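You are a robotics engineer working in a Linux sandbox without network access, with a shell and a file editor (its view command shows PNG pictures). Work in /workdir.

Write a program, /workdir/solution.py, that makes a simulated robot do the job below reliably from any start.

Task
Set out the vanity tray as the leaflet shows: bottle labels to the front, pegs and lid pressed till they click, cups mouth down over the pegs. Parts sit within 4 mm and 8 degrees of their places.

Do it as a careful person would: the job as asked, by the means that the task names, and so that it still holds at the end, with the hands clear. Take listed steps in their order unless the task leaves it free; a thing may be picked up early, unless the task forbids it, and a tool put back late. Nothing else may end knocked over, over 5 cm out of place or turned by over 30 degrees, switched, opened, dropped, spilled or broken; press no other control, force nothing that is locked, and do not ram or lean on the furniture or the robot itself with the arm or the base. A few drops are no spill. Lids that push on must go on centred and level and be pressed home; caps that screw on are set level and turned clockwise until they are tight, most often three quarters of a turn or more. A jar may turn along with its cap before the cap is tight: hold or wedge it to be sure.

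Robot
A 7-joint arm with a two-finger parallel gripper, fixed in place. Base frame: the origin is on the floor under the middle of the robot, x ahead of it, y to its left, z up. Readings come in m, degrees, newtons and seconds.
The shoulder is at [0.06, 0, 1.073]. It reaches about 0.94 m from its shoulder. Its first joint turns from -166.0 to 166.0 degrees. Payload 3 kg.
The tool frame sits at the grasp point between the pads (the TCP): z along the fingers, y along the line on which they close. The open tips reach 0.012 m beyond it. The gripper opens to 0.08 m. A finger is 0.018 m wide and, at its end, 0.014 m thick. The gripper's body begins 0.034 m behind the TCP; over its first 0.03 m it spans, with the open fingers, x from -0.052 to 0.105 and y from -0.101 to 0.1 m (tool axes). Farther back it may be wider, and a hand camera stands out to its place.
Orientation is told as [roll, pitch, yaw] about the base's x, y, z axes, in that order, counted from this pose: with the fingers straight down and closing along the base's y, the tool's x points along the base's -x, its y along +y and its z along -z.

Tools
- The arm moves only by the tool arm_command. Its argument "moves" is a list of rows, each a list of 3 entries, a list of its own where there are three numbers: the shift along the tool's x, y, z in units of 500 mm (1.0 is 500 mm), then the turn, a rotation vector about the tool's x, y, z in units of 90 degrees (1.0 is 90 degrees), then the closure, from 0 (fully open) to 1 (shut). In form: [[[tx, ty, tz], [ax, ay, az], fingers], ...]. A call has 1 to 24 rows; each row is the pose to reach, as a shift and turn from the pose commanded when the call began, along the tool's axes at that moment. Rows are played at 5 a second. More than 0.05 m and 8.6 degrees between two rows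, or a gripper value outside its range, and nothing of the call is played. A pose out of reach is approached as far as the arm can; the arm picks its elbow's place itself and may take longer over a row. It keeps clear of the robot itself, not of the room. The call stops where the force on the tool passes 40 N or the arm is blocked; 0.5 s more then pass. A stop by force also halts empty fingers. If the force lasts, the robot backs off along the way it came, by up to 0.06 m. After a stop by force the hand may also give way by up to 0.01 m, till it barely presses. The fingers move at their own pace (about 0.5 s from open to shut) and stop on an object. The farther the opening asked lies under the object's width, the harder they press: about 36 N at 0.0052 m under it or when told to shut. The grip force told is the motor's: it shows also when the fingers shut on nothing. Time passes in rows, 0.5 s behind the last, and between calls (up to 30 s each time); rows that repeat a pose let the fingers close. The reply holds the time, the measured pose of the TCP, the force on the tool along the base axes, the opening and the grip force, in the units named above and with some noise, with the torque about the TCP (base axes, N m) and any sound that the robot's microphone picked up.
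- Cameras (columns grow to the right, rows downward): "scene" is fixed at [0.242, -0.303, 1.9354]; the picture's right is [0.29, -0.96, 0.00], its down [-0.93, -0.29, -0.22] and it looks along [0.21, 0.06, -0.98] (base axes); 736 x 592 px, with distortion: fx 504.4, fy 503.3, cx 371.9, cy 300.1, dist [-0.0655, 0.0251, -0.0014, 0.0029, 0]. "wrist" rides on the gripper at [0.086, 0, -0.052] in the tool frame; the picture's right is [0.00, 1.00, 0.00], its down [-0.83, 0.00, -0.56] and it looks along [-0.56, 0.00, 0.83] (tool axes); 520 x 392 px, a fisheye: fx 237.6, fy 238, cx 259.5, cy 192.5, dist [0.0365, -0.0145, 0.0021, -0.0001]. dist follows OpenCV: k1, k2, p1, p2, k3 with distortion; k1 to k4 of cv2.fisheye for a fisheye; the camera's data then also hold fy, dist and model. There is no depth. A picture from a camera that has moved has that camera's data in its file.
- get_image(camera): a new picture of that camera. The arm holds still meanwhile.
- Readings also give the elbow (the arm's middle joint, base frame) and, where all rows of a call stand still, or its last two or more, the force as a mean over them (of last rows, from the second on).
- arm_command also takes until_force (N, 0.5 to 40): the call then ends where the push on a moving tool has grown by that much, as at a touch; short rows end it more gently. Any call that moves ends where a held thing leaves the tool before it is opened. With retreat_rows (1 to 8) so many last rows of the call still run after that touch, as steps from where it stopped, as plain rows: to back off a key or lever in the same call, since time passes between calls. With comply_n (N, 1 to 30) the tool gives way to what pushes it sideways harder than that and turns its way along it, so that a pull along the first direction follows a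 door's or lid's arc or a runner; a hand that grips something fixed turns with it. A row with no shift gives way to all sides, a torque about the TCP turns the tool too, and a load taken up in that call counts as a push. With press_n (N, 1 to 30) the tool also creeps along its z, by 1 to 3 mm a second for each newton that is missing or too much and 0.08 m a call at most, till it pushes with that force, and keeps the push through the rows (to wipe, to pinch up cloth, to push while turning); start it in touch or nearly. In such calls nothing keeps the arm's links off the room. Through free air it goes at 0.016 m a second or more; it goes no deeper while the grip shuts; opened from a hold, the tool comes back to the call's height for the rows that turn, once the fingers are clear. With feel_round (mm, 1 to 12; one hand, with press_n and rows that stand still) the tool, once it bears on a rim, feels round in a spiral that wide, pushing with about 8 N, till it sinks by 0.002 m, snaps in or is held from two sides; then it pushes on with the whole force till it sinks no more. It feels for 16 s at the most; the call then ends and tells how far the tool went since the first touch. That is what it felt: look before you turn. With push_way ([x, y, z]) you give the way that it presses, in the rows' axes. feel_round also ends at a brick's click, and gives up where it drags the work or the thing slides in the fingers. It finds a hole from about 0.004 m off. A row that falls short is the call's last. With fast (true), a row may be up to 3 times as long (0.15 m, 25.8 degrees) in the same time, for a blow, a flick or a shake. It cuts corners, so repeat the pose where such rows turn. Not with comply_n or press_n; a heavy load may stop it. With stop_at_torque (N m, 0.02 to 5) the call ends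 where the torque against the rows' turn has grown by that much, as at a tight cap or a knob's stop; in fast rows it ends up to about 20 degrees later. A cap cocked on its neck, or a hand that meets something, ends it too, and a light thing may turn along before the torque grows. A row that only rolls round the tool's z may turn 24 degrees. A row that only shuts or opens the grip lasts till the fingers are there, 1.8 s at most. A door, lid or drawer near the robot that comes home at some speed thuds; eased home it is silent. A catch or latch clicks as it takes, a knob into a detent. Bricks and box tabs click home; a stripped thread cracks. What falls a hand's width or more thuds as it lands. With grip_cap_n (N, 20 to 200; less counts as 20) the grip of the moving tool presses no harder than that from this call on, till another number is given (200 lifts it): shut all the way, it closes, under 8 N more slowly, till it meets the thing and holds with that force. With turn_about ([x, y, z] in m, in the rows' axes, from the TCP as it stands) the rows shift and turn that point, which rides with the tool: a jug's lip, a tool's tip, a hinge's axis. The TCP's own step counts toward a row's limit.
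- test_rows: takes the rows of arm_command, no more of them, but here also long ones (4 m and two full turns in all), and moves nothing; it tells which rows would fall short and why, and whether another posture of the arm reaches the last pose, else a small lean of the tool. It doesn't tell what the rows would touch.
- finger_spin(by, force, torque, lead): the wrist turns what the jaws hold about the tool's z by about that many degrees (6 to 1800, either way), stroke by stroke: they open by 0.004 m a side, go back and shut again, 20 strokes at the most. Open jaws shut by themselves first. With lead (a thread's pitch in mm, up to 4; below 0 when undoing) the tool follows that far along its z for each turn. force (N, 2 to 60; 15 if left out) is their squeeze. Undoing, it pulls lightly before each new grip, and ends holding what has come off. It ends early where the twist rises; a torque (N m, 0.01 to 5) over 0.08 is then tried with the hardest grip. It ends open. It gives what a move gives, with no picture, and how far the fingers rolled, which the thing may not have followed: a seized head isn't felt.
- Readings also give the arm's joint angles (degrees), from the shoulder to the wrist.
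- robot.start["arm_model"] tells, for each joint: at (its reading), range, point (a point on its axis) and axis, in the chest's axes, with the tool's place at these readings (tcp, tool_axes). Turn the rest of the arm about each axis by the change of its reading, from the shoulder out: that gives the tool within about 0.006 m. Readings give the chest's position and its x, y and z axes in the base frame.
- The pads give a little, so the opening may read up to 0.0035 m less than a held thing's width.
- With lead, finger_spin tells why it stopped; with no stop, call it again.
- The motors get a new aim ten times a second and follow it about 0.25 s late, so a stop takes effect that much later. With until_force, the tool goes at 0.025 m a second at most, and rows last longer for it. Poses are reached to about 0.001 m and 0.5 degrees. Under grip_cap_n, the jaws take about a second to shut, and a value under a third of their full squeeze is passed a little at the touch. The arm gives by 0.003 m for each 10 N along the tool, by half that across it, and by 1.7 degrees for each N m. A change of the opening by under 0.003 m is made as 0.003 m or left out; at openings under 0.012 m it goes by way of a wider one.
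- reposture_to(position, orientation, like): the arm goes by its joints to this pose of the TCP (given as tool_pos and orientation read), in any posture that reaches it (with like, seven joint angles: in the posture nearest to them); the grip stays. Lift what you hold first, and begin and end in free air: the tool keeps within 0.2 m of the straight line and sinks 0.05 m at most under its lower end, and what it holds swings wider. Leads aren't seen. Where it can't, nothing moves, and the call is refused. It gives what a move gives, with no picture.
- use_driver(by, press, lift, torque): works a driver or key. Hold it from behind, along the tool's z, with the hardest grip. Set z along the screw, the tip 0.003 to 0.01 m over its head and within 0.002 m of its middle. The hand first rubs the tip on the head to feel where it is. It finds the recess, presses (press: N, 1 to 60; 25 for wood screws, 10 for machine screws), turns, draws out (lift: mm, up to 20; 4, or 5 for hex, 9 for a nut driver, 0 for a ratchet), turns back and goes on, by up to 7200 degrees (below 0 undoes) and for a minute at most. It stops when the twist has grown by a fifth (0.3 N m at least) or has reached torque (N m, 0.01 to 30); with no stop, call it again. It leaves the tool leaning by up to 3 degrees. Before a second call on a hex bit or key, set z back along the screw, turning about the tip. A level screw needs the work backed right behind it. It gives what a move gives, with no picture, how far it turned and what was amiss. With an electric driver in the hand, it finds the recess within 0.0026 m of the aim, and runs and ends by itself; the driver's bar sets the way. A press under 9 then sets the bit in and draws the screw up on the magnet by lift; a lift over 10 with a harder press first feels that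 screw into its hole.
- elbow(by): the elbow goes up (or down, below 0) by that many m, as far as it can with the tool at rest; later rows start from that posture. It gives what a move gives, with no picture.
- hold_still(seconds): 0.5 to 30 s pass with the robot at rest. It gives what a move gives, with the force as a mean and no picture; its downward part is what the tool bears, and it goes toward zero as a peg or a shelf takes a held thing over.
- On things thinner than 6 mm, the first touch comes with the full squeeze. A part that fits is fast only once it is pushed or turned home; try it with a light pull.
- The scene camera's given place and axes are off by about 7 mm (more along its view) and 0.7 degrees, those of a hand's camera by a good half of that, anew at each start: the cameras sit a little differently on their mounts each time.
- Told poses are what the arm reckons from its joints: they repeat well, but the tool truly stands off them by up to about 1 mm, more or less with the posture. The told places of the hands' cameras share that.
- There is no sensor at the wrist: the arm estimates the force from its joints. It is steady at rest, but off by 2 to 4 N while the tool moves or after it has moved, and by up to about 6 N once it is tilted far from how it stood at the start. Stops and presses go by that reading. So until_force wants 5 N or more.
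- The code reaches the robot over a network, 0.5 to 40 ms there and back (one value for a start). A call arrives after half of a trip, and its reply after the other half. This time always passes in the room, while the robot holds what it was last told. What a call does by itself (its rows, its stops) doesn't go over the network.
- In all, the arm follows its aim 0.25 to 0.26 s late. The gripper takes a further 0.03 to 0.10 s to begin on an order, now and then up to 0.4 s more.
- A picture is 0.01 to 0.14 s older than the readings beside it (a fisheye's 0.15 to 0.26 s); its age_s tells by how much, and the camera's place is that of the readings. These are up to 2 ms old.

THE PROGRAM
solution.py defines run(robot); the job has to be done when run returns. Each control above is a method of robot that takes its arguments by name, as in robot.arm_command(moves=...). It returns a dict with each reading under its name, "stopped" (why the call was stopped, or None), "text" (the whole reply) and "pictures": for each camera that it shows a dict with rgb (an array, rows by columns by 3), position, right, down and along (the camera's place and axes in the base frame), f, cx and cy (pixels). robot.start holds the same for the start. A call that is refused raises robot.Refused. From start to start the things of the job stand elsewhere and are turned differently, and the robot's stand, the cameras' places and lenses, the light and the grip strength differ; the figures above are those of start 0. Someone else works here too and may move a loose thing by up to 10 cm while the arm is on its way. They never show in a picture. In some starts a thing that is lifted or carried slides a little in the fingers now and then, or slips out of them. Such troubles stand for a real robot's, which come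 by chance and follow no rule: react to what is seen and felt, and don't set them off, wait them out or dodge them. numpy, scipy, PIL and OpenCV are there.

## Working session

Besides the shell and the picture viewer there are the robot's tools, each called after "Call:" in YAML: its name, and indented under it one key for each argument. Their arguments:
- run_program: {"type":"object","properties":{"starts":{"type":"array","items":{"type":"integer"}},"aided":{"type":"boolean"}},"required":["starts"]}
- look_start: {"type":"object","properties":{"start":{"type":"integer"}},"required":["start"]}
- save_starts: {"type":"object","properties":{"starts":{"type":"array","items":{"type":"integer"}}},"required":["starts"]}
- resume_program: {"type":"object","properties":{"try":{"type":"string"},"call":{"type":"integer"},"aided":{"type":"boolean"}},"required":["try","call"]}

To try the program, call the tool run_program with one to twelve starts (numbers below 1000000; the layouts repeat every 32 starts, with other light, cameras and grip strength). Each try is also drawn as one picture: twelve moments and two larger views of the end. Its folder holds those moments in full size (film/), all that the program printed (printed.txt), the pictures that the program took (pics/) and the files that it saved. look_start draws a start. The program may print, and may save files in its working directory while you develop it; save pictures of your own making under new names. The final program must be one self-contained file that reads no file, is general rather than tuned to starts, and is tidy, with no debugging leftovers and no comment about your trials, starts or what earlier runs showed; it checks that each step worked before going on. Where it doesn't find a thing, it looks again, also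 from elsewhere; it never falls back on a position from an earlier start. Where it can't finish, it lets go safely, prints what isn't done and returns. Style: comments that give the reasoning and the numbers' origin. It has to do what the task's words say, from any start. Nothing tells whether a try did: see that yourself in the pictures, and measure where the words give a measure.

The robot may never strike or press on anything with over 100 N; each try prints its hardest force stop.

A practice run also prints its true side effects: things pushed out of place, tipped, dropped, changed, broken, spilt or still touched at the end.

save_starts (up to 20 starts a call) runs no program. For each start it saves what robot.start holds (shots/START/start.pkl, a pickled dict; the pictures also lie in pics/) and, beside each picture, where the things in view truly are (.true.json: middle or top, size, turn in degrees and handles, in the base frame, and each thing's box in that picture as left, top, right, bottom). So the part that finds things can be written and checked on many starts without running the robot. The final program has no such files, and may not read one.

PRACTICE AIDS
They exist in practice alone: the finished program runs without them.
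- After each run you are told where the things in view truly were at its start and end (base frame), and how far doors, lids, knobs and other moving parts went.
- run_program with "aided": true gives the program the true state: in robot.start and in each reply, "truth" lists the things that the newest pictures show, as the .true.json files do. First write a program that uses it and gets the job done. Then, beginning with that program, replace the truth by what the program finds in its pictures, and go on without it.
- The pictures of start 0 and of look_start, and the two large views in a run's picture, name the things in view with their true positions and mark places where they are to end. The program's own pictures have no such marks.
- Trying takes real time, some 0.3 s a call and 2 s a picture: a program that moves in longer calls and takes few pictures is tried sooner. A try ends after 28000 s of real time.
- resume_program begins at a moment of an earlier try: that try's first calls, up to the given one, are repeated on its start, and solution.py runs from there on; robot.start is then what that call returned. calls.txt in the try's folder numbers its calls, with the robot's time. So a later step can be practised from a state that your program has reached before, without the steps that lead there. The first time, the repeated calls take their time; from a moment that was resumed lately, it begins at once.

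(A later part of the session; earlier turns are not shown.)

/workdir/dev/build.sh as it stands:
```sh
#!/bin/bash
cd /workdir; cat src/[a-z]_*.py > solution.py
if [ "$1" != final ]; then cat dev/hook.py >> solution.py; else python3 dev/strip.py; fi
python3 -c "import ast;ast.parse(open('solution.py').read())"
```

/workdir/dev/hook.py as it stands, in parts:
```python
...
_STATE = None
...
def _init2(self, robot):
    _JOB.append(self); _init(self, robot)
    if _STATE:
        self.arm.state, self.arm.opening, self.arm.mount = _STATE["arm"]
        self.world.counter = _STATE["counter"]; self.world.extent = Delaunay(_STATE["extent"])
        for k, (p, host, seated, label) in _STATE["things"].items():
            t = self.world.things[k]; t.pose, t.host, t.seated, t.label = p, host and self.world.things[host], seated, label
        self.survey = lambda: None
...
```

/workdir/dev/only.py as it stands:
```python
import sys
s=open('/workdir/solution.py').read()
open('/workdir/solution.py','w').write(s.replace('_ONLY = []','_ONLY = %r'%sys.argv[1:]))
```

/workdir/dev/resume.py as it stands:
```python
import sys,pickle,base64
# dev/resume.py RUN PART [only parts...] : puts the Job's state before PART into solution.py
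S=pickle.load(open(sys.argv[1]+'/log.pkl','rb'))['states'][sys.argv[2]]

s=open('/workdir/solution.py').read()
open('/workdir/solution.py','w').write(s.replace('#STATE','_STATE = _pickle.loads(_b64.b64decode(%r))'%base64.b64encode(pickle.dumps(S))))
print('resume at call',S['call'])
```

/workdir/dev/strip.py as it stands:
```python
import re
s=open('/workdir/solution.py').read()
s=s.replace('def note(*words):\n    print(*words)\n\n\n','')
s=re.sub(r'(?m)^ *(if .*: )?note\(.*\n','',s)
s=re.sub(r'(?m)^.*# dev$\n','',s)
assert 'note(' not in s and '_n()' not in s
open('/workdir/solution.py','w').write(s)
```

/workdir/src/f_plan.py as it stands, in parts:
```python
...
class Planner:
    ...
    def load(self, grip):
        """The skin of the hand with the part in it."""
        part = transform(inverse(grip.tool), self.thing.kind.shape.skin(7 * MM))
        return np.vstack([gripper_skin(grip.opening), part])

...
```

```bash
cd /workdir && python3 - <<'E'
s=open('dev/hook.py').read()
s=s.replace('''self.arm.mount = _STATE["arm"]
''','''self.arm.mount = _STATE["arm"]; self.arm.aimed = self.arm.tool
''')
open('dev/hook.py','w').write(s)
E
dev/build.sh && python3 dev/resume.py runs/035_start73 soap; python3 dev/only.py soap
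```

```text
resume at call 490
```

Call:
resume_program:
  try: "035_start73"
  call: 490
  aided: true

```text
start 73: the program ran to its end; ended at 865 s after 32 calls; force stops 0; side effects: none; picture: runs/037_start73/film.png
truly, at the start (base frame, m): hand wash dispenser middle [0.558, 0.715, 0.835], turned 141.0 degrees; amenity caddy middle [0.24, 0.515, 0.771], turned 31.0 degrees; shower cap carton middle [0.35, 0.508, 0.79], turned -165.0 degrees; cotton bud carton middle [0.424, 0.783, 0.79], turned -162.0 degrees; teal dental kit middle [0.243, 0.666, 0.84], turned 45.0 degrees; comb carton middle [0.215, 0.637, 0.82], turned 45.0 degrees; orange dental kit middle [0.191, 0.613, 0.84], turned 45.0 degrees; welcome sign middle [0.077, 0.497, 0.785], turned 45.0 degrees; rinse cup middle [0.707, 0.004, 0.782], turned -108.0 degrees; rinse cup middle [0.814, 0.146, 0.782], turned -10.0 degrees; shampoo miniature middle [0.575, 0.006, 0.781], turned -47.0 degrees; conditioner miniature middle [0.348, 0.246, 0.781], turned -87.0 degrees; shower gel miniature middle [0.531, 0.154, 0.781], turned -140.0 degrees; body lotion miniature middle [0.415, 0.168, 0.781], turned -24.0 degrees; china soap dish middle [0.172, 0.396, 0.751], turned -112.0 degrees; lavender soap middle [0.256, 0.283, 0.75], turned -57.0 degrees
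truly, at the end (base frame, m): hand wash dispenser middle [0.435, 0.47, 0.845], turned -51.0 degrees; amenity caddy middle [0.509, 0.402, 0.781], turned -45.0 degrees; shower cap carton middle [0.484, 0.408, 0.805], turned 135.0 degrees; cotton bud carton middle [0.517, 0.376, 0.805], turned 135.0 degrees; teal dental kit middle [0.497, 0.433, 0.85], turned -45.0 degrees; comb carton middle [0.519, 0.41, 0.83], turned -45.0 degrees; orange dental kit middle [0.541, 0.389, 0.85], turned -46.0 degrees; welcome sign middle [0.077, 0.497, 0.785], turned 45.0 degrees; rinse cup middle [0.685, 0.227, 0.792], turned -109.0 degrees; rinse cup middle [0.628, 0.284, 0.792], turned -30.0 degrees; shampoo miniature middle [0.575, 0.006, 0.781], turned -47.0 degrees; conditioner miniature middle [0.348, 0.246, 0.781], turned -87.0 degrees; shower gel miniature middle [0.531, 0.154, 0.781], turned -140.0 degrees; body lotion miniature middle [0.415, 0.168, 0.781], turned -24.0 degrees; china soap dish middle [0.382, 0.405, 0.761], turned 135.0 degrees; lavender soap middle [0.382, 0.404, 0.774], turned -45.0 degrees
Not done: shampoo, conditioner, shower gel, body lotion, sign.
```

```bash
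cd /workdir; cat runs/037_start73/notes.txt | cut -c1-200; python3 - <<'E'
import pickle,numpy as np
L=pickle.load(open('runs/037_start73/log.pkl','rb'))
for i,(n,kw,o) in enumerate(L['calls']):
    if n!='get_image': print(L['base']+i+1,n,len(kw.get('moves',[])),o.get('tool_pos'),o.get('orientation'),o.get('joint angles'),(o.get('stopped') or '')[:40])
E
```

```text
soap seat cost 6.3 w 54 [32. 16.] call 490
  latest 0.20
  hover 0.20 [ 0.1  0.2 -0.2] 1.7
  closed w53.0 f43.8 s0.28 r0.18 [-0.2  0.   0. ]
  gauge 0.34 [-1.  -0.2 -0.6] slid 0.35 [-0.9 -0.2 -0.7] 503
  refit 0.34 turned 0.47 [-3.  -0.2 -0.8] 7
  host tray [0.3 0.1 0. ]
  host dish [-0.5  0.   1.2]
  lowered [0. 0.] [ 0.4  0.2 -0.8] of 8.0 [1.1, -1.2, 6.1] 506
  after 0.31 rival 0.25 [0.9 1.6 0.1] 0.7
TIMES 35 cpu 4 {'arm_command': (20, 24), 'get_image': (11, 7)}
491 arm_command 12 [0.2551, 0.283, 0.838] [-0.1, -16.1, 31.8] [145.5, 9.9, -92.5, 172.3, -28.7, -7.8, 51.4] 
492 arm_command 3 [0.2544, 0.2825, 0.7895] [-0.1, -16.1, 31.8] [106.1, 22.2, -51.2, 169.1, -28.8, -20.5, 56.0] 
494 arm_command 2 [0.2545, 0.2823, 0.7896] [-0.1, -16.1, 33.6] [105.3, 22.4, -51.1, 169.1, -30.0, -21.2, 54.7] 
495 arm_command 9 [0.2549, 0.2823, 0.7612] [-0.1, -16.1, 33.6] [99.8, 31.0, -44.1, 166.5, -29.5, -27.6, 57.4] 
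496 arm_command 2 [0.2551, 0.2824, 0.761] [-0.1, -16.1, 33.6] [99.8, 31.0, -44.0, 166.4, -29.4, -27.6, 57.4] 
498 arm_command 12 [0.3828, 0.4043, 0.9103] [0.2, -16.0, 45.0] [46.8, 6.0, 4.0, 144.4, -7.4, 13.8, 12.5] 
499 arm_command 3 [0.3832, 0.4031, 0.8253] [0.2, -16.0, 45.0] [50.8, 19.6, -1.7, 142.9, -14.6, 1.5, 18.8] 
500 arm_command 2 [0.3835, 0.403, 0.8264] [-0.2, -16.3, 45.1] [52.4, 19.5, -3.3, 143.0, -15.2, 1.3, 19.6] 
502 arm_command 3 [0.3836, 0.4032, 0.8063] [-0.2, -16.3, 45.2] [53.8, 23.0, -4.8, 142.2, -15.6, -1.3, 20.2] 
504 arm_command 2 [0.3816, 0.4027, 0.8066] [-0.2, -16.3, 45.2] [54.2, 22.8, -5.0, 142.5, -15.6, -1.5, 20.4] 
505 arm_command 16 [0.3815, 0.4026, 0.7862] [-0.2, -16.3, 45.1] [55.3, 26.4, -6.1, 141.5, -15.5, -4.1, 20.8] stopped in row 14: the force on the tool
506 arm_command 3 [0.3815, 0.4027, 0.7861] [0.0, -16.0, 44.8] [54.8, 26.4, -5.6, 141.4, -15.4, -3.8, 20.9] 
507 arm_command 2 [0.3812, 0.4027, 0.7862] [0.0, -16.0, 44.8] [54.9, 26.4, -5.6, 141.4, -15.4, -3.7, 20.9] 
508 arm_command 4 [0.381, 0.4024, 0.8141] [0.0, -16.0, 44.8] [53.1, 21.4, -3.9, 142.8, -15.2, -0.2, 20.2] 
510 arm_command 12 [0.4208, 0.3926, 1.0079] [0.3, 4.9, 47.4] [44.0, 4.1, 3.4, 122.1, 0.1, 58.7, -0.1] 
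512 arm_command 12 [0.6046, 0.2099, 1.0102] [-0.2, 4.8, 21.4] [28.9, 12.2, -8.2, 111.1, 1.6, 61.7, -1.4] 
514 arm_command 12 [0.4215, 0.394, 1.0091] [-0.1, 5.2, 47.2] [41.9, 4.4, 5.7, 121.5, -0.6, 59.3, 0.7] 
516 arm_command 12 [0.6047, 0.2097, 1.0093] [0.1, 5.2, 20.9] [30.9, 12.5, -10.5, 110.8, 2.6, 62.1, -1.7] 
518 arm_command 12 [0.4204, 0.3928, 1.0083] [-0.2, 5.1, 47.4] [44.0, 4.2, 3.6, 122.0, -0.6, 59.0, 0.4] 
520 arm_command 12 [0.6049, 0.2092, 1.0092] [0.2, 4.7, 21.0] [28.6, 12.2, -8.1, 111.2, 2.1, 61.4, -1.5] 
```

```bash
cd /workdir && python3 - <<'E'
s=open('dev/hook.py').read()
s=s.replace('''self.arm.mount = _STATE["arm"]; self.arm.aimed = self.arm.tool
''','''self.arm.mount = _STATE["arm"]
        if "joint angles" in robot.r.start: self.arm.state = robot.r.start
        self.arm.aimed = self.arm.tool
''')
open('dev/hook.py','w').write(s)
E
dev/build.sh && python3 dev/resume.py runs/035_start73 soap; python3 dev/only.py soap
```

```text
resume at call 490
```

Call:
resume_program:
  try: "035_start73"
  call: 496
  aided: true

```text
start 73: the program ran to its end; ended at 926 s after 62 calls; force stops 0; side effects: none; picture: runs/038_start73/film.png
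truly, at the start (base frame, m): hand wash dispenser middle [0.558, 0.715, 0.835], turned 141.0 degrees; amenity caddy middle [0.24, 0.515, 0.771], turned 31.0 degrees; shower cap carton middle [0.35, 0.508, 0.79], turned -165.0 degrees; cotton bud carton middle [0.424, 0.783, 0.79], turned -162.0 degrees; teal dental kit middle [0.243, 0.666, 0.84], turned 45.0 degrees; comb carton middle [0.215, 0.637, 0.82], turned 45.0 degrees; orange dental kit middle [0.191, 0.613, 0.84], turned 45.0 degrees; welcome sign middle [0.077, 0.497, 0.785], turned 45.0 degrees; rinse cup middle [0.707, 0.004, 0.782], turned -108.0 degrees; rinse cup middle [0.814, 0.146, 0.782], turned -10.0 degrees; shampoo miniature middle [0.575, 0.006, 0.781], turned -47.0 degrees; conditioner miniature middle [0.348, 0.246, 0.781], turned -87.0 degrees; shower gel miniature middle [0.531, 0.154, 0.781], turned -140.0 degrees; body lotion miniature middle [0.415, 0.168, 0.781], turned -24.0 degrees; china soap dish middle [0.172, 0.396, 0.751], turned -112.0 degrees; lavender soap middle [0.256, 0.283, 0.75], turned -57.0 degrees
truly, at the end (base frame, m): hand wash dispenser middle [0.435, 0.47, 0.845], turned -51.0 degrees; amenity caddy middle [0.509, 0.402, 0.781], turned -45.0 degrees; shower cap carton middle [0.484, 0.408, 0.805], turned 135.0 degrees; cotton bud carton middle [0.517, 0.376, 0.805], turned 135.0 degrees; teal dental kit middle [0.497, 0.433, 0.85], turned -45.0 degrees; comb carton middle [0.519, 0.41, 0.83], turned -45.0 degrees; orange dental kit middle [0.541, 0.389, 0.85], turned -46.0 degrees; welcome sign middle [0.077, 0.497, 0.785], turned 45.0 degrees; rinse cup middle [0.685, 0.227, 0.792], turned -109.0 degrees; rinse cup middle [0.628, 0.284, 0.792], turned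 -30.0 degrees; shampoo miniature middle [0.575, 0.006, 0.781], turned -47.0 degrees; conditioner miniature middle [0.348, 0.246, 0.781], turned -87.0 degrees; shower gel miniature middle [0.531, 0.154, 0.781], turned -140.0 degrees; body lotion miniature middle [0.415, 0.168, 0.781], turned -24.0 degrees; china soap dish middle [0.382, 0.404, 0.761], turned 135.0 degrees; lavender soap middle [0.383, 0.405, 0.774], turned -45.0 degrees
soap: the arm did not get there (out of reach).
Not done: shampoo, conditioner, shower gel, body lotion, sign.
```

```bash
cd /workdir; cat runs/038_start73/notes.txt | cut -c1-200; python3 - <<'E'
import pickle,numpy as np
L=pickle.load(open('runs/038_start73/log.pkl','rb'))
for i,(n,kw,o) in enumerate(L['calls'][:34]):
    if n!='get_image': print(L['base']+i+1,n,len(kw.get('moves',[])),o.get('tool_pos'),o.get('orientation'),o.get('joint angles'),(o.get('stopped') or '')[:40])
E
```

```text
soap seat cost 7.5 w 54 [32.  8.] call 490
   untwisted [49.8, -11.3, 5.1, 116.3, 1.0, 74.9, -0.7]
TROUBLE the arm did not get there (out of reach) 495
soap ASIDE cost 3.8 w 34 [-58.  -8.] call 497
  latest 0.50
  hover 0.56 [ 1.  -1.5  0.3] 1.2
  closed w33.3 f44.2 s0.41 r0.37 [-0.5  0.1 -0.2]
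  gauge 0.54 [-0.2  0.6  0.1] slid 0.60 [ 1.2 -0.1 -1. ] 511
  lowered [0. 0.] [ 0.   0.4 -1.4] of 0 [0.5, -0.9, 4.4] 513
  after 0.33 rival 0.00 [-1.7 -0.8 -0.1] 0.3
soap seat cost 1.8 w 54 [90. 16.] call 516
  latest 0.66
  hover 0.68 [-0.5  0.   0.7] 0.6
  closed w53.0 f44.1 s0.68 r0.67 [-0.3 -0.1 -0.4]
  gauge 0.65 [ 0.6 -0.2 -0.1] slid 0.71 [ 1.1 -0.2 -0.5] 531
  host tray [ 0.4  0.2 -0. ]
  host dish [-0.4  0.2  1.2]
  lowered [0. 0.] [ 0. -0. -0.] of 8.0 [0.4, -1.1, 1.8] 534
  after 0.26 rival 0.28 [1.  1.2 0.3] 1.6
  after 0.48 rival 0.42 [0.8 1.2 0.2] 0.4
TIMES 62 cpu 7 {'arm_command': (39, 40), 'reposture_to': (4, 4), 'get_image': (19, 12)}
491 arm_command 14 [0.2609, 0.2899, 0.9767] [0.7, -16.9, 31.7] [64.7, -6.9, -1.4, 140.1, 164.5, -32.9, -136.4] 
492 arm_command 14 [0.2612, 0.2897, 0.9775] [0.3, -17.2, 31.8] [64.7, -7.0, -0.9, 140.2, 163.5, -33.0, -135.3] 
493 arm_command 14 [0.2606, 0.2906, 0.9769] [0.3, -17.2, 31.8] [64.8, -6.9, -0.8, 140.2, 163.4, -32.9, -135.0] 
494 arm_command 5 [0.2606, 0.2904, 0.9789] [0.7, -17.6, 31.7] [64.8, -7.5, -0.8, 140.5, 163.5, -32.7, -135.1] 
495 reposture_to 0 [0.344, 0.4113, 1.1723] [0.0, -0.1, 55.2] [49.8, -11.3, 5.1, 116.3, 1.0, 74.9, -0.7] 
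496 arm_command 2 [0.3439, 0.4112, 1.173] [0.0, -0.1, 55.2] [49.8, -11.3, 5.1, 116.2, 1.0, 75.0, -0.7] 
497 arm_command 2 [0.3439, 0.4112, 1.173] [0.0, -0.1, 55.2] [49.8, -11.3, 5.1, 116.2, 1.0, 75.0, -0.7] 
498 arm_command 23 [0.2553, 0.2822, 0.9799] [-0.2, 8.2, -58.2] [43.8, -30.8, 9.8, 163.8, 18.1, 45.3, 97.8] 
499 reposture_to 0 [0.2554, 0.2823, 0.9802] [-0.2, 8.2, -58.1] [52.9, -30.5, -0.2, 164.1, 10.9, 44.2, 103.1] 
501 arm_command 11 [0.2551, 0.2826, 0.7888] [-0.2, 8.2, -58.1] [59.4, 10.9, 3.9, 160.9, 57.6, 7.6, 64.2] 
503 arm_command 2 [0.2561, 0.2811, 0.7884] [0.1, 8.0, -57.1] [59.2, 11.0, 4.0, 161.0, 57.4, 7.2, 63.3] 
504 arm_command 8 [0.2556, 0.2808, 0.7606] [0.1, 8.0, -57.1] [56.1, 18.4, 8.7, 156.3, 72.7, 4.2, 48.8] 
505 arm_command 2 [0.2556, 0.2808, 0.7606] [0.1, 8.0, -57.1] [56.1, 18.4, 8.6, 156.3, 72.6, 4.2, 48.9] 
507 arm_command 12 [0.2044, 0.4549, 0.7994] [-0.1, 7.8, -0.3] [73.5, 20.4, -1.2, 138.5, 19.0, 24.7, 55.1] 
508 arm_command 2 [0.2045, 0.4549, 0.8004] [-0.1, 7.8, 0.2] [73.4, 20.3, -1.2, 138.5, 18.7, 24.9, 54.8] 
510 arm_command 3 [0.2051, 0.4547, 0.7805] [-0.2, 7.8, 0.2] [72.6, 23.5, -0.2, 137.8, 19.8, 22.5, 53.6] 
512 arm_command 2 [0.2051, 0.4547, 0.7807] [-0.1, 7.8, 0.2] [72.6, 23.5, -0.2, 137.8, 19.8, 22.5, 53.6] 
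513 arm_command 10 [0.2044, 0.4547, 0.7603] [-0.1, 7.9, 0.2] [71.7, 26.8, 1.0, 136.8, 20.9, 20.1, 52.5] 
514 arm_command 2 [0.2044, 0.4547, 0.759] [-0.1, 7.9, 0.2] [71.7, 27.0, 1.0, 136.8, 21.0, 19.9, 52.4] 
515 arm_command 4 [0.2042, 0.4546, 0.7895] [-0.1, 7.9, 0.2] [72.6, 22.0, -0.2, 138.3, 19.3, 23.5, 54.2] 
517 arm_command 20 [0.2037, 0.4533, 0.9795] [0.2, -16.4, 89.6] [83.8, -10.1, -12.0, 150.2, 7.5, 24.2, -24.4] 
519 arm_command 11 [0.2031, 0.4536, 0.7906] [-0.2, -15.8, 89.7] [68.4, 23.2, 12.2, 143.0, 58.8, -2.4, -69.8] 
521 arm_command 2 [0.2035, 0.4544, 0.791] [-0.2, -15.8, 90.2] [68.4, 23.2, 12.1, 142.8, 58.4, -2.1, -69.9] 
522 arm_command 8 [0.2028, 0.4542, 0.7634] [0.1, -15.9, 90.2] [58.5, 29.8, 22.1, 140.3, 61.3, -7.8, -75.8] 
523 arm_command 2 [0.2028, 0.4542, 0.7634] [0.1, -15.9, 90.2] [58.5, 29.8, 22.1, 140.3, 61.3, -7.8, -75.8] 
```

```bash
cd /workdir && cp -r src bak/src_039 && dev/build.sh
```

```text
(no output)
```

Call:
run_program:
  starts: [132,133,134,135,136,140,141,145,146,148,149,137]
  aided: true

```text
start 132: the program ran to its end; ended at 822 s after 510 calls; force stops 0; side effects: none; picture: runs/039_start132/film.png
truly, at the start (base frame, m): hand wash dispenser middle [0.644, 0.462, 0.835], turned 69.0 degrees; amenity caddy middle [0.35, 0.409, 0.771], turned 66.0 degrees; shower cap carton middle [0.466, 0.658, 0.79], turned 106.0 degrees; cotton bud carton middle [0.563, 0.56, 0.79], turned 92.0 degrees; teal dental kit middle [0.327, 0.66, 0.84], turned 57.0 degrees; comb carton middle [0.305, 0.626, 0.82], turned 57.0 degrees; orange dental kit middle [0.286, 0.598, 0.84], turned 57.0 degrees; welcome sign middle [0.199, 0.46, 0.785], turned 57.0 degrees; rinse cup middle [0.77, -0.031, 0.782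], turned -44.0 degrees; rinse cup middle [0.874, 0.039, 0.782], turned 136.0 degrees; shampoo miniature middle [0.542, 0.115, 0.781], turned -78.0 degrees; conditioner miniature middle [0.449, 0.146, 0.781], turned -120.0 degrees; shower gel miniature middle [0.508, 0.033, 0.781], turned 32.0 degrees; body lotion miniature middle [0.407, 0.193, 0.781], turned -12.0 degrees; china soap dish middle [0.24, 0.317, 0.751], turned -173.0 degrees; lavender soap middle [0.337, 0.237, 0.75], turned -36.0 degrees
truly, at the end (base frame, m): hand wash dispenser middle [0.506, 0.4, 0.845], turned -44.0 degrees; amenity caddy middle [0.58, 0.332, 0.781], turned -45.0 degrees; shower cap carton middle [0.554, 0.339, 0.805], turned 135.0 degrees; cotton bud carton middle [0.587, 0.306, 0.805], turned 135.0 degrees; teal dental kit middle [0.568, 0.364, 0.85], turned -46.0 degrees; comb carton middle [0.589, 0.34, 0.83], turned -45.0 degrees; orange dental kit middle [0.611, 0.318, 0.85], turned -46.0 degrees; welcome sign middle [0.669, 0.111, 0.79], turned -45.0 degrees; rinse cup middle [0.756, 0.156, 0.792], turned -46.0 degrees; rinse cup middle [0.699, 0.213, 0.792], turned 136.0 degrees; shampoo miniature middle [0.51, 0.276, 0.791], turned -44.0 degrees; conditioner miniature middle [0.54, 0.244, 0.791], turned -46.0 degrees; shower gel miniature middle [0.573, 0.212, 0.791], turned -44.0 degrees; body lotion miniature middle [0.605, 0.179, 0.791], turned -46.0 degrees; china soap dish middle [0.452, 0.332, 0.761], turned 135.0 degrees; lavender soap middle [0.453, 0.333, 0.774], turned -45.0 degrees
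The tray is set out.

start 133: the program ran to its end; ended at 824 s after 528 calls; force stops 0; side effects: none; picture: runs/039_start133/film.png
truly, at the start (base frame, m): hand wash dispenser middle [0.501, 0.556, 0.835], turned 172.0 degrees; amenity caddy middle [0.359, 0.398, 0.771], turned 46.0 degrees; shower cap carton middle [0.438, 0.448, 0.79], turned 50.0 degrees; cotton bud carton middle [0.268, 0.432, 0.79], turned -150.0 degrees; teal dental kit middle [0.395, 0.683, 0.84], turned 42.0 degrees; comb carton middle [0.366, 0.656, 0.82], turned 42.0 degrees; orange dental kit middle [0.34, 0.633, 0.84], turned 42.0 degrees; welcome sign middle [0.22, 0.523, 0.785], turned 42.0 degrees; rinse cup middle [0.783, -0.017, 0.782], turned -63.0 degrees; rinse cup middle [0.839, 0.087, 0.782], turned -31.0 degrees; shampoo miniature middle [0.431, 0.153, 0.781], turned 46.0 degrees; conditioner miniature middle [0.613, 0.521, 0.781], turned -124.0 degrees; shower gel miniature middle [0.63, -0.005, 0.781], turned 0.0 degrees; body lotion miniature middle [0.252, 0.265, 0.781], turned 167.0 degrees; china soap dish middle [0.227, 0.345, 0.751], turned -117.0 degrees; lavender soap middle [0.325, 0.223, 0.75], turned -33.0 degrees
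truly, at the end (base frame, m): hand wash dispenser middle [0.505, 0.401, 0.845], turned -46.0 degrees; amenity caddy middle [0.579, 0.333, 0.781], turned -45.0 degrees; shower cap carton middle [0.553, 0.34, 0.805], turned 135.0 degrees; cotton bud carton middle [0.586, 0.308, 0.805], turned 135.0 degrees; teal dental kit middle [0.566, 0.364, 0.85], turned -45.0 degrees; comb carton middle [0.589, 0.341, 0.83], turned -45.0 degrees; orange dental kit middle [0.611, 0.319, 0.85], turned -45.0 degrees; welcome sign middle [0.67, 0.112, 0.79], turned -45.0 degrees; rinse cup middle [0.699, 0.214, 0.792], turned -62.0 degrees; rinse cup middle [0.755, 0.157, 0.792], turned -30.0 degrees; shampoo miniature middle [0.509, 0.275, 0.791], turned -44.0 degrees; conditioner miniature middle [0.541, 0.244, 0.791], turned -44.0 degrees; shower gel miniature middle [0.573, 0.212, 0.791], turned -44.0 degrees; body lotion miniature middle [0.604, 0.18, 0.791], turned -43.0 degrees; china soap dish middle [0.452, 0.333, 0.761], turned 135.0 degrees; lavender soap middle [0.451, 0.333, 0.774], turned -46.0 degrees
The tray is set out.

start 134: the program ran to its end; ended at 1058 s after 619 calls; force stops 0; side effects: none; picture: runs/039_start134/film.png
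truly, at the start (base frame, m): hand wash dispenser middle [0.209, 0.524, 0.835], turned 159.0 degrees; amenity caddy middle [0.621, 0.478, 0.771], turned 34.0 degrees; shower cap carton middle [0.497, 0.456, 0.79], turned -4.0 degrees; cotton bud carton middle [0.446, 0.627, 0.79], turned -138.0 degrees; teal dental kit middle [0.36, 0.516, 0.84], turned 45.0 degrees; comb carton middle [0.332, 0.488, 0.82], turned 45.0 degrees; orange dental kit middle [0.308, 0.464, 0.84], turned 45.0 degrees; welcome sign middle [0.194, 0.348, 0.785], turned 45.0 degrees; rinse cup middle [0.785, -0.066, 0.782], turned -47.0 degrees; rinse cup middle [0.885, 0.006, 0.782], turned 91.0 degrees; shampoo miniature middle [0.775, -0.206, 0.781], turned 108.0 degrees; conditioner miniature middle [0.302, 0.136, 0.781], turned -29.0 degrees; shower gel miniature middle [0.499, -0.027, 0.781], turned -147.0 degrees; body lotion miniature middle [0.602, -0.182, 0.781], turned 53.0 degrees; china soap dish middle [0.287, 0.282, 0.751], turned 129.0 degrees; lavender soap middle [0.45, 0.069, 0.75], turned -125.0 degrees
truly, at the end (base frame, m): hand wash dispenser middle [0.506, 0.33, 0.845], turned -46.0 degrees; amenity caddy middle [0.58, 0.261, 0.781], turned -46.0 degrees; shower cap carton middle [0.553, 0.269, 0.805], turned -45.0 degrees; cotton bud carton middle [0.586, 0.235, 0.805], turned -46.0 degrees; teal dental kit middle [0.568, 0.292, 0.85], turned -45.0 degrees; comb carton middle [0.589, 0.269, 0.83], turned -45.0 degrees; orange dental kit middle [0.612, 0.248, 0.85], turned -45.0 degrees; welcome sign middle [0.669, 0.041, 0.79], turned -45.0 degrees; rinse cup middle [0.755, 0.086, 0.792], turned -47.0 degrees; rinse cup middle [0.698, 0.143, 0.792], turned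 91.0 degrees; shampoo miniature middle [0.509, 0.205, 0.791], turned -46.0 degrees; conditioner miniature middle [0.541, 0.173, 0.791], turned -45.0 degrees; shower gel miniature middle [0.572, 0.141, 0.791], turned -43.0 degrees; body lotion miniature middle [0.605, 0.11, 0.791], turned -46.0 degrees; china soap dish middle [0.453, 0.261, 0.761], turned -45.0 degrees; lavender soap middle [0.453, 0.261, 0.774], turned 135.0 degrees
pink carton: the pink carton slipped out of the fingers.
dish: the dish slipped out of the fingers.
The tray is set out.

start 135: the program ran to its end; ended at 1028 s after 630 calls; force stops 0; side effects: none; picture: runs/039_start135/film.png
truly, at the start (base frame, m): hand wash dispenser middle [0.432, 0.479, 0.835], turned -53.0 degrees; amenity caddy middle [0.608, 0.651, 0.771], turned -11.0 degrees; shower cap carton middle [0.355, 0.66, 0.79], turned 63.0 degrees; cotton bud carton middle [0.513, 0.71, 0.79], turned 114.0 degrees; teal dental kit middle [0.434, 0.644, 0.84], turned 44.0 degrees; comb carton middle [0.405, 0.616, 0.82], turned 44.0 degrees; orange dental kit middle [0.38, 0.593, 0.84], turned 44.0 degrees; welcome sign middle [0.264, 0.479, 0.785], turned 44.0 degrees; rinse cup middle [0.821, 0.055, 0.782], turned -151.0 degrees; rinse cup middle [0.914, 0.126, 0.782], turned -35.0 degrees; shampoo miniature middle [0.702, 0.048, 0.781], turned -135.0 degrees; conditioner miniature middle [0.526, 0.253, 0.781], turned -105.0 degrees; shower gel miniature middle [0.363, 0.286, 0.781], turned 80.0 degrees; body lotion miniature middle [0.499, 0.176, 0.781], turned 119.0 degrees; china soap dish middle [0.372, 0.391, 0.751], turned -71.0 degrees; lavender soap middle [0.459, 0.231, 0.75], turned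 -46.0 degrees
truly, at the end (base frame, m): hand wash dispenser middle [0.577, 0.471, 0.845], turned -46.0 degrees; amenity caddy middle [0.651, 0.402, 0.781], turned -45.0 degrees; shower cap carton middle [0.625, 0.409, 0.805], turned 135.0 degrees; cotton bud carton middle [0.658, 0.376, 0.805], turned 135.0 degrees; teal dental kit middle [0.638, 0.433, 0.85], turned -45.0 degrees; comb carton middle [0.661, 0.411, 0.83], turned 135.0 degrees; orange dental kit middle [0.683, 0.39, 0.85], turned -45.0 degrees; welcome sign middle [0.74, 0.182, 0.79], turned -45.0 degrees; rinse cup middle [0.827, 0.226, 0.792], turned 30.0 degrees; rinse cup middle [0.77, 0.284, 0.792], turned -35.0 degrees; shampoo miniature middle [0.579, 0.346, 0.791], turned -45.0 degrees; conditioner miniature middle [0.612, 0.314, 0.791], turned -45.0 degrees; shower gel miniature middle [0.644, 0.283, 0.791], turned -46.0 degrees; body lotion miniature middle [0.675, 0.25, 0.791], turned -45.0 degrees; china soap dish middle [0.524, 0.403, 0.761], turned 135.0 degrees; lavender soap middle [0.524, 0.403, 0.774], turned -45.0 degrees
The tray is set out.

start 136: the program ran to its end; ended at 977 s after 602 calls; force stops 0; side effects: none; picture: runs/039_start136/film.png
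truly, at the start (base frame, m): hand wash dispenser middle [0.117, 0.588, 0.835], turned 131.0 degrees; amenity caddy middle [0.328, 0.482, 0.771], turned -152.0 degrees; shower cap carton middle [0.052, 0.523, 0.79], turned 132.0 degrees; cotton bud carton middle [0.059, 0.451, 0.79], turned 167.0 degrees; teal dental kit middle [0.29, 0.587, 0.84], turned 45.0 degrees; comb carton middle [0.261, 0.559, 0.82], turned 45.0 degrees; orange dental kit middle [0.237, 0.535, 0.84], turned 45.0 degrees; welcome sign middle [0.123, 0.419, 0.785], turned 45.0 degrees; rinse cup middle [0.685, -0.002, 0.782], turned -52.0 degrees; rinse cup middle [0.825, 0.131, 0.782], turned -146.0 degrees; shampoo miniature middle [0.54, 0.017, 0.781], turned 111.0 degrees; conditioner miniature middle [0.176, 0.344, 0.781], turned 179.0 degrees; shower gel miniature middle [0.381, 0.147, 0.781], turned -157.0 degrees; body lotion miniature middle [0.481, 0.04, 0.781], turned -131.0 degrees; china soap dish middle [0.266, 0.304, 0.751], turned -78.0 degrees; lavender soap middle [0.295, 0.162, 0.75], turned -127.0 degrees
truly, at the end (base frame, m): hand wash dispenser middle [0.434, 0.4, 0.845], turned -49.0 degrees; amenity caddy middle [0.508, 0.332, 0.781], turned -45.0 degrees; shower cap carton middle [0.482, 0.339, 0.805], turned 135.0 degrees; cotton bud carton middle [0.514, 0.307, 0.805], turned 135.0 degrees; teal dental kit middle [0.496, 0.362, 0.85], turned -45.0 degrees; comb carton middle [0.517, 0.341, 0.83], turned -45.0 degrees; orange dental kit middle [0.539, 0.318, 0.85], turned -45.0 degrees; welcome sign middle [0.598, 0.112, 0.79], turned -45.0 degrees; rinse cup middle [0.685, 0.156, 0.792], turned -53.0 degrees; rinse cup middle [0.628, 0.213, 0.792], turned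 -149.0 degrees; shampoo miniature middle [0.438, 0.275, 0.791], turned -45.0 degrees; conditioner miniature middle [0.469, 0.243, 0.791], turned -45.0 degrees; shower gel miniature middle [0.502, 0.212, 0.791], turned -43.0 degrees; body lotion miniature middle [0.534, 0.18, 0.791], turned -45.0 degrees; china soap dish middle [0.383, 0.334, 0.766], turned 135.0 degrees; lavender soap middle [0.382, 0.332, 0.779], turned 134.0 degrees
The tray is set out.

start 140: the program ran to its end; ended at 1020 s after 611 calls; force stops 0; side effects: none; picture: runs/039_start140/film.png
truly, at the start (base frame, m): hand wash dispenser middle [0.259, 0.673, 0.835], turned -162.0 degrees; amenity caddy middle [0.443, 0.506, 0.771], turned 48.0 degrees; shower cap carton middle [0.268, 0.431, 0.79], turned 46.0 degrees; cotton bud carton middle [0.661, 0.567, 0.79], turned 155.0 degrees; teal dental kit middle [0.493, 0.695, 0.84], turned 49.0 degrees; comb carton middle [0.466, 0.665, 0.82], turned 49.0 degrees; orange dental kit middle [0.444, 0.64, 0.84], turned 49.0 degrees; welcome sign middle [0.337, 0.516, 0.785], turned 49.0 degrees; rinse cup middle [0.844, 0.051, 0.782], turned 153.0 degrees; rinse cup middle [0.936, 0.127, 0.782], turned -150.0 degrees; shampoo miniature middle [0.414, 0.289, 0.781], turned 159.0 degrees; conditioner miniature middle [0.592, 0.048, 0.781], turned 119.0 degrees; shower gel miniature middle [0.673, 0.131, 0.781], turned -28.0 degrees; body lotion miniature middle [0.531, 0.212, 0.781], turned 28.0 degrees; china soap dish middle [0.374, 0.36, 0.751], turned -153.0 degrees; lavender soap middle [0.485, 0.262, 0.75], turned 136.0 degrees
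truly, at the end (base frame, m): hand wash dispenser middle [0.576, 0.472, 0.845], turned -45.0 degrees; amenity caddy middle [0.651, 0.403, 0.781], turned -46.0 degrees; shower cap carton middle [0.625, 0.411, 0.805], turned 134.0 degrees; cotton bud carton middle [0.658, 0.378, 0.805], turned 134.0 degrees; teal dental kit middle [0.639, 0.434, 0.85], turned -46.0 degrees; comb carton middle [0.661, 0.413, 0.83], turned -46.0 degrees; orange dental kit middle [0.683, 0.39, 0.85], turned -46.0 degrees; welcome sign middle [0.74, 0.183, 0.79], turned -45.0 degrees; rinse cup middle [0.828, 0.226, 0.792], turned -178.0 degrees; rinse cup middle [0.769, 0.285, 0.792], turned -150.0 degrees; shampoo miniature middle [0.58, 0.347, 0.791], turned -45.0 degrees; conditioner miniature middle [0.612, 0.315, 0.791], turned -45.0 degrees; shower gel miniature middle [0.643, 0.282, 0.791], turned -44.0 degrees; body lotion miniature middle [0.675, 0.251, 0.791], turned -45.0 degrees; china soap dish middle [0.523, 0.403, 0.761], turned 135.0 degrees; lavender soap middle [0.522, 0.402, 0.774], turned -45.0 degrees
The tray is set out.

start 141: the program ran to its end; ended at 961 s after 570 calls; force stops 0; side effects: vt mini3 on the floor; picture: runs/039_start141/film.png
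truly, at the start (base frame, m): hand wash dispenser middle [0.379, 0.681, 0.835], turned 59.0 degrees; amenity caddy middle [0.273, 0.489, 0.771], turned 0.0 degrees; shower cap carton middle [0.275, 0.754, 0.79], turned -131.0 degrees; cotton bud carton middle [0.483, 0.549, 0.79], turned -117.0 degrees; teal dental kit middle [0.255, 0.622, 0.84], turned 45.0 degrees; comb carton middle [0.226, 0.594, 0.82], turned 45.0 degrees; orange dental kit middle [0.202, 0.57, 0.84], turned 45.0 degrees; welcome sign middle [0.088, 0.454, 0.785], turned 45.0 degrees; rinse cup middle [0.686, 0.034, 0.782], turned -36.0 degrees; rinse cup middle [0.772, 0.101, 0.782], turned 33.0 degrees; shampoo miniature middle [0.459, -0.002, 0.781], turned 177.0 degrees; conditioner miniature middle [0.161, 0.273, 0.781], turned -43.0 degrees; shower gel miniature middle [0.34, 0.151, 0.781], turned 137.0 degrees; body lotion miniature middle [0.496, 0.09, 0.781], turned -5.0 degrees; china soap dish middle [0.164, 0.381, 0.751], turned -23.0 degrees; lavender soap middle [0.296, 0.248, 0.75], turned 30.0 degrees
truly, at the end (base frame, m): hand wash dispenser middle [0.4, 0.435, 0.845], turned -44.0 degrees; amenity caddy middle [0.473, 0.368, 0.781], turned -45.0 degrees; shower cap carton middle [0.447, 0.375, 0.805], turned -46.0 degrees; cotton bud carton middle [0.479, 0.343, 0.805], turned -45.0 degrees; teal dental kit middle [0.461, 0.399, 0.85], turned -45.0 degrees; comb carton middle [0.482, 0.376, 0.83], turned -45.0 degrees; orange dental kit middle [0.504, 0.354, 0.85], turned -45.0 degrees; welcome sign middle [0.564, 0.147, 0.79], turned -45.0 degrees; rinse cup middle [0.649, 0.192, 0.792], turned -35.0 degrees; rinse cup middle [0.592, 0.249, 0.792], turned 32.0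 degrees; shampoo miniature middle [0.403, 0.31, 0.791], turned -45.0 degrees; conditioner miniature middle [0.435, 0.279, 0.791], turned -45.0 degrees; shower gel miniature middle [0.467, 0.248, 0.791], turned -45.0 degrees; china soap dish middle [0.347, 0.368, 0.761], turned 135.0 degrees; lavender soap middle [0.344, 0.366, 0.774], turned 135.0 degrees; cotton pad jar middle [0.543, 0.299, 0.777], turned 166.0 degrees
body lotion: the body lotion slipped out of the fingers.
The body lotion is nowhere to be seen.
The body lotion is nowhere to be seen.
The body lotion is nowhere to be seen.
Not done: body lotion.

start 145: the program ran to its end; ended at 1029 s after 663 calls; force stops 0; side effects: none; picture: runs/039_start145/film.png
truly, at the start (base frame, m): hand wash dispenser middle [0.571, -0.01, 0.835], turned -89.0 degrees; amenity caddy middle [0.429, 0.019, 0.771], turned 13.0 degrees; shower cap carton middle [0.513, 0.237, 0.79], turned -178.0 degrees; cotton bud carton middle [0.664, -0.035, 0.79], turned 17.0 degrees; teal dental kit middle [0.574, 0.11, 0.84], turned -1.0 degrees; comb carton middle [0.534, 0.111, 0.82], turned -1.0 degrees; orange dental kit middle [0.5, 0.111, 0.84], turned -1.0 degrees; welcome sign middle [0.337, 0.111, 0.785], turned -1.0 degrees; rinse cup middle [0.426, -0.636, 0.782], turned -92.0 degrees; rinse cup middle [0.527, -0.584, 0.782], turned -94.0 degrees; shampoo miniature middle [0.265, -0.055, 0.781], turned 139.0 degrees; conditioner miniature middle [0.376, -0.075, 0.781], turned -84.0 degrees; shower gel miniature middle [0.333, -0.271, 0.781], turned 176.0 degrees; body lotion miniature middle [0.343, -0.341, 0.781], turned 129.0 degrees; china soap dish middle [0.309, 0.019, 0.751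], turned 166.0 degrees; lavender soap middle [0.339, -0.168, 0.75], turned 15.0 degrees
truly, at the end (base frame, m): hand wash dispenser middle [0.54, -0.125, 0.845], turned -90.0 degrees; amenity caddy middle [0.545, -0.226, 0.781], turned -91.0 degrees; shower cap carton middle [0.532, -0.203, 0.805], turned -91.0 degrees; cotton bud carton middle [0.531, -0.248, 0.805], turned 89.0 degrees; teal dental kit middle [0.557, -0.196, 0.85], turned -91.0 degrees; comb carton middle [0.558, -0.226, 0.83], turned -91.0 degrees; orange dental kit middle [0.557, -0.256, 0.85], turned -90.0 degrees; welcome sign middle [0.452, -0.444, 0.79], turned -90.0 degrees; rinse cup middle [0.545, -0.475, 0.792], turned -93.0 degrees; rinse cup middle [0.545, -0.393, 0.792], turned -95.0 degrees; shampoo miniature middle [0.455, -0.215, 0.791], turned -89.0 degrees; conditioner miniature middle [0.454, -0.26, 0.791], turned -89.0 degrees; shower gel miniature middle [0.455, -0.306, 0.791], turned -91.0 degrees; body lotion miniature middle [0.455, -0.351, 0.791], turned -90.0 degrees; china soap dish middle [0.454, -0.135, 0.761], turned 90.0 degrees; lavender soap middle [0.452, -0.135, 0.774], turned -89.0 degrees
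dish: the dish slipped out of the fingers.
soap: the soap slipped out of the fingers.
shower gel: the shower gel slipped out of the fingers.
The tray is set out.

start 146: the program ran to its end; ended at 826 s after 522 calls; force stops 0; side effects: none; picture: runs/039_start146/film.png
truly, at the start (base frame, m): hand wash dispenser middle [0.451, 0.588, 0.835], turned 47.0 degrees; amenity caddy middle [0.109, 0.595, 0.771], turned 41.0 degrees; shower cap carton middle [0.341, 0.733, 0.79], turned 38.0 degrees; cotton bud carton middle [0.333, 0.469, 0.79], turned -75.0 degrees; teal dental kit middle [0.317, 0.618, 0.84], turned 45.0 degrees; comb carton middle [0.289, 0.59, 0.82], turned 45.0 degrees; orange dental kit middle [0.265, 0.566, 0.84], turned 45.0 degrees; welcome sign middle [0.152, 0.449, 0.785], turned 45.0 degrees; rinse cup middle [0.758, 0.022, 0.782], turned -34.0 degrees; rinse cup middle [0.874, 0.127, 0.782], turned -49.0 degrees; shampoo miniature middle [0.686, -0.116, 0.781], turned 44.0 degrees; conditioner miniature middle [0.588, -0.038, 0.781], turned 41.0 degrees; shower gel miniature middle [0.549, 0.056, 0.781], turned 81.0 degrees; body lotion miniature middle [0.466, 0.173, 0.781], turned -122.0 degrees; china soap dish middle [0.227, 0.331, 0.751], turned 175.0 degrees; lavender soap middle [0.3, 0.251, 0.75], turned -68.0 degrees
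truly, at the end (base frame, m): hand wash dispenser middle [0.471, 0.435, 0.845], turned -45.0 degrees; amenity caddy middle [0.544, 0.367, 0.781], turned -45.0 degrees; shower cap carton middle [0.519, 0.375, 0.805], turned -46.0 degrees; cotton bud carton middle [0.551, 0.341, 0.805], turned -45.0 degrees; teal dental kit middle [0.532, 0.397, 0.85], turned -45.0 degrees; comb carton middle [0.554, 0.376, 0.83], turned -45.0 degrees; orange dental kit middle [0.575, 0.353, 0.85], turned -45.0 degrees; welcome sign middle [0.634, 0.147, 0.79], turned -45.0 degrees; rinse cup middle [0.721, 0.192, 0.792], turned -33.0 degrees; rinse cup middle [0.662, 0.249, 0.792], turned -50.0 degrees; shampoo miniature middle [0.474, 0.311, 0.791], turned -44.0 degrees; conditioner miniature middle [0.505, 0.279, 0.791], turned -45.0 degrees; shower gel miniature middle [0.537, 0.247, 0.791], turned -46.0 degrees; body lotion miniature middle [0.569, 0.215, 0.791], turned -46.0 degrees; china soap dish middle [0.417, 0.367, 0.761], turned -45.0 degrees; lavender soap middle [0.415, 0.366, 0.774], turned 135.0 degrees
The tray is set out.

start 148: the program ran to its end; ended at 968 s after 574 calls; force stops 0; side effects: none; picture: runs/039_start148/film.png
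truly, at the start (base frame, m): hand wash dispenser middle [0.487, 0.594, 0.835], turned -133.0 degrees; amenity caddy middle [0.4, 0.506, 0.771], turned 40.0 degrees; shower cap carton middle [0.422, 0.657, 0.79], turned 162.0 degrees; cotton bud carton middle [0.215, 0.635, 0.79], turned 147.0 degrees; teal dental kit middle [0.374, 0.612, 0.84], turned 47.0 degrees; comb carton middle [0.347, 0.582, 0.82], turned 47.0 degrees; orange dental kit middle [0.324, 0.557, 0.84], turned 47.0 degrees; welcome sign middle [0.215, 0.436, 0.785], turned 47.0 degrees; rinse cup middle [0.767, -0.021, 0.782], turned -64.0 degrees; rinse cup middle [0.889, 0.085, 0.782], turned -50.0 degrees; shampoo miniature middle [0.487, 0.239, 0.781], turned -136.0 degrees; conditioner miniature middle [0.49, 0.158, 0.781], turned 83.0 degrees; shower gel miniature middle [0.581, 0.048, 0.781], turned 112.0 degrees; body lotion miniature middle [0.545, 0.106, 0.781], turned 164.0 degrees; china soap dish middle [0.305, 0.363, 0.751], turned 17.0 degrees; lavender soap middle [0.367, 0.287, 0.75], turned -49.0 degrees
truly, at the end (base frame, m): hand wash dispenser middle [0.542, 0.435, 0.845], turned -46.0 degrees; amenity caddy middle [0.615, 0.368, 0.781], turned -45.0 degrees; shower cap carton middle [0.589, 0.375, 0.805], turned 135.0 degrees; cotton bud carton middle [0.621, 0.343, 0.805], turned 135.0 degrees; teal dental kit middle [0.603, 0.399, 0.85], turned -45.0 degrees; comb carton middle [0.624, 0.376, 0.83], turned -45.0 degrees; orange dental kit middle [0.646, 0.355, 0.85], turned -45.0 degrees; welcome sign middle [0.705, 0.147, 0.79], turned -45.0 degrees; rinse cup middle [0.792, 0.192, 0.792], turned -63.0 degrees; rinse cup middle [0.734, 0.249, 0.792], turned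 -50.0 degrees; shampoo miniature middle [0.545, 0.311, 0.791], turned -44.0 degrees; conditioner miniature middle [0.576, 0.279, 0.791], turned -45.0 degrees; shower gel miniature middle [0.608, 0.247, 0.791], turned -44.0 degrees; body lotion miniature middle [0.639, 0.215, 0.791], turned -44.0 degrees; china soap dish middle [0.488, 0.367, 0.761], turned -45.0 degrees; lavender soap middle [0.489, 0.368, 0.774], turned -45.0 degrees
The tray is set out.

start 149: the program ran to its end; ended at 1257 s after 717 calls; force stops 0; side effects: none; picture: runs/039_start149/film.png
truly, at the start (base frame, m): hand wash dispenser middle [0.402, 0.559, 0.835], turned -112.0 degrees; amenity caddy middle [0.381, 0.786, 0.771], turned -83.0 degrees; shower cap carton middle [0.163, 0.623, 0.79], turned -115.0 degrees; cotton bud carton middle [0.486, 0.639, 0.79], turned 118.0 degrees; teal dental kit middle [0.336, 0.631, 0.84], turned 45.0 degrees; comb carton middle [0.308, 0.603, 0.82], turned 45.0 degrees; orange dental kit middle [0.284, 0.579, 0.84], turned 45.0 degrees; welcome sign middle [0.17, 0.462, 0.785], turned 45.0 degrees; rinse cup middle [0.764, 0.057, 0.782], turned -45.0 degrees; rinse cup middle [0.848, 0.117, 0.782], turned -139.0 degrees; shampoo miniature middle [0.75, -0.063, 0.781], turned 135.0 degrees; conditioner miniature middle [0.557, 0.062, 0.781], turned -88.0 degrees; shower gel miniature middle [0.51, 0.23, 0.781], turned -75.0 degrees; body lotion miniature middle [0.371, 0.221, 0.781], turned -113.0 degrees; china soap dish middle [0.355, 0.326, 0.751], turned 146.0 degrees; lavender soap middle [0.269, 0.392, 0.75], turned -42.0 degrees
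truly, at the end (base frame, m): hand wash dispenser middle [0.506, 0.471, 0.845], turned -46.0 degrees; amenity caddy middle [0.58, 0.404, 0.781], turned -44.0 degrees; shower cap carton middle [0.554, 0.41, 0.805], turned -44.0 degrees; cotton bud carton middle [0.587, 0.378, 0.805], turned 136.0 degrees; teal dental kit middle [0.566, 0.433, 0.85], turned -44.0 degrees; comb carton middle [0.588, 0.413, 0.83], turned -45.0 degrees; orange dental kit middle [0.611, 0.391, 0.85], turned -44.0 degrees; welcome sign middle [0.67, 0.183, 0.79], turned -45.0 degrees; rinse cup middle [0.756, 0.226, 0.792], turned -45.0 degrees; rinse cup middle [0.699, 0.284, 0.792], turned -140.0 degrees; shampoo miniature middle [0.509, 0.346, 0.791], turned -44.0 degrees; conditioner miniature middle [0.541, 0.315, 0.791], turned -45.0 degrees; shower gel miniature middle [0.573, 0.283, 0.791], turned -45.0 degrees; body lotion miniature middle [0.604, 0.251, 0.791], turned -43.0 degrees; china soap dish middle [0.453, 0.403, 0.761], turned -45.0 degrees; lavender soap middle [0.453, 0.403, 0.774], turned 135.0 degrees
jar: the jar slipped out of the fingers.
jar: the jar slipped out of the fingers.
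pink carton: there is no way to get there.
dispenser: the dispenser slipped out of the fingers.
The tray is set out.

start 137: the program ran to its end; ended at 1263 s after 762 calls; force stops 0; side effects: none; picture: runs/039_start137/film.png
truly, at the start (base frame, m): hand wash dispenser middle [0.558, 0.715, 0.835], turned 141.0 degrees; amenity caddy middle [0.24, 0.515, 0.771], turned 30.0 degrees; shower cap carton middle [0.35, 0.508, 0.79], turned -165.0 degrees; cotton bud carton middle [0.424, 0.783, 0.79], turned -162.0 degrees; teal dental kit middle [0.244, 0.666, 0.84], turned 45.0 degrees; comb carton middle [0.215, 0.637, 0.82], turned 45.0 degrees; orange dental kit middle [0.191, 0.613, 0.84], turned 45.0 degrees; welcome sign middle [0.077, 0.497, 0.785], turned 45.0 degrees; rinse cup middle [0.707, 0.004, 0.782], turned -108.0 degrees; rinse cup middle [0.814, 0.146, 0.782], turned -10.0 degrees; shampoo miniature middle [0.575, 0.006, 0.781], turned -47.0 degrees; conditioner miniature middle [0.348, 0.246, 0.781], turned -87.0 degrees; shower gel miniature middle [0.531, 0.154, 0.781], turned -140.0 degrees; body lotion miniature middle [0.415, 0.167, 0.781], turned -24.0 degrees; china soap dish middle [0.172, 0.396, 0.751], turned -112.0 degrees; lavender soap middle [0.256, 0.283, 0.75], turned -57.0 degrees
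truly, at the end (base frame, m): hand wash dispenser middle [0.436, 0.47, 0.845], turned -43.0 degrees; amenity caddy middle [0.509, 0.402, 0.781], turned -45.0 degrees; shower cap carton middle [0.483, 0.408, 0.805], turned 135.0 degrees; cotton bud carton middle [0.516, 0.377, 0.805], turned 135.0 degrees; teal dental kit middle [0.496, 0.432, 0.85], turned -45.0 degrees; comb carton middle [0.518, 0.411, 0.83], turned -45.0 degrees; orange dental kit middle [0.54, 0.389, 0.85], turned -45.0 degrees; welcome sign middle [0.599, 0.183, 0.79], turned -45.0 degrees; rinse cup middle [0.685, 0.227, 0.792], turned -109.0 degrees; rinse cup middle [0.629, 0.285, 0.792], turned -9.0 degrees; shampoo miniature middle [0.439, 0.346, 0.791], turned -45.0 degrees; conditioner miniature middle [0.47, 0.315, 0.791], turned -45.0 degrees; shower gel miniature middle [0.501, 0.282, 0.791], turned -46.0 degrees; body lotion miniature middle [0.534, 0.25, 0.791], turned -46.0 degrees; china soap dish middle [0.381, 0.404, 0.761], turned 135.0 degrees; lavender soap middle [0.382, 0.404, 0.774], turned -45.0 degrees
soap: held as it is now, it leaves the hand no room.
shower gel: the shower gel slipped out of the fingers.
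shower gel: the shower gel slipped out of the fingers.
shower gel: the shower gel slipped out of the fingers.
The tray is set out.
```

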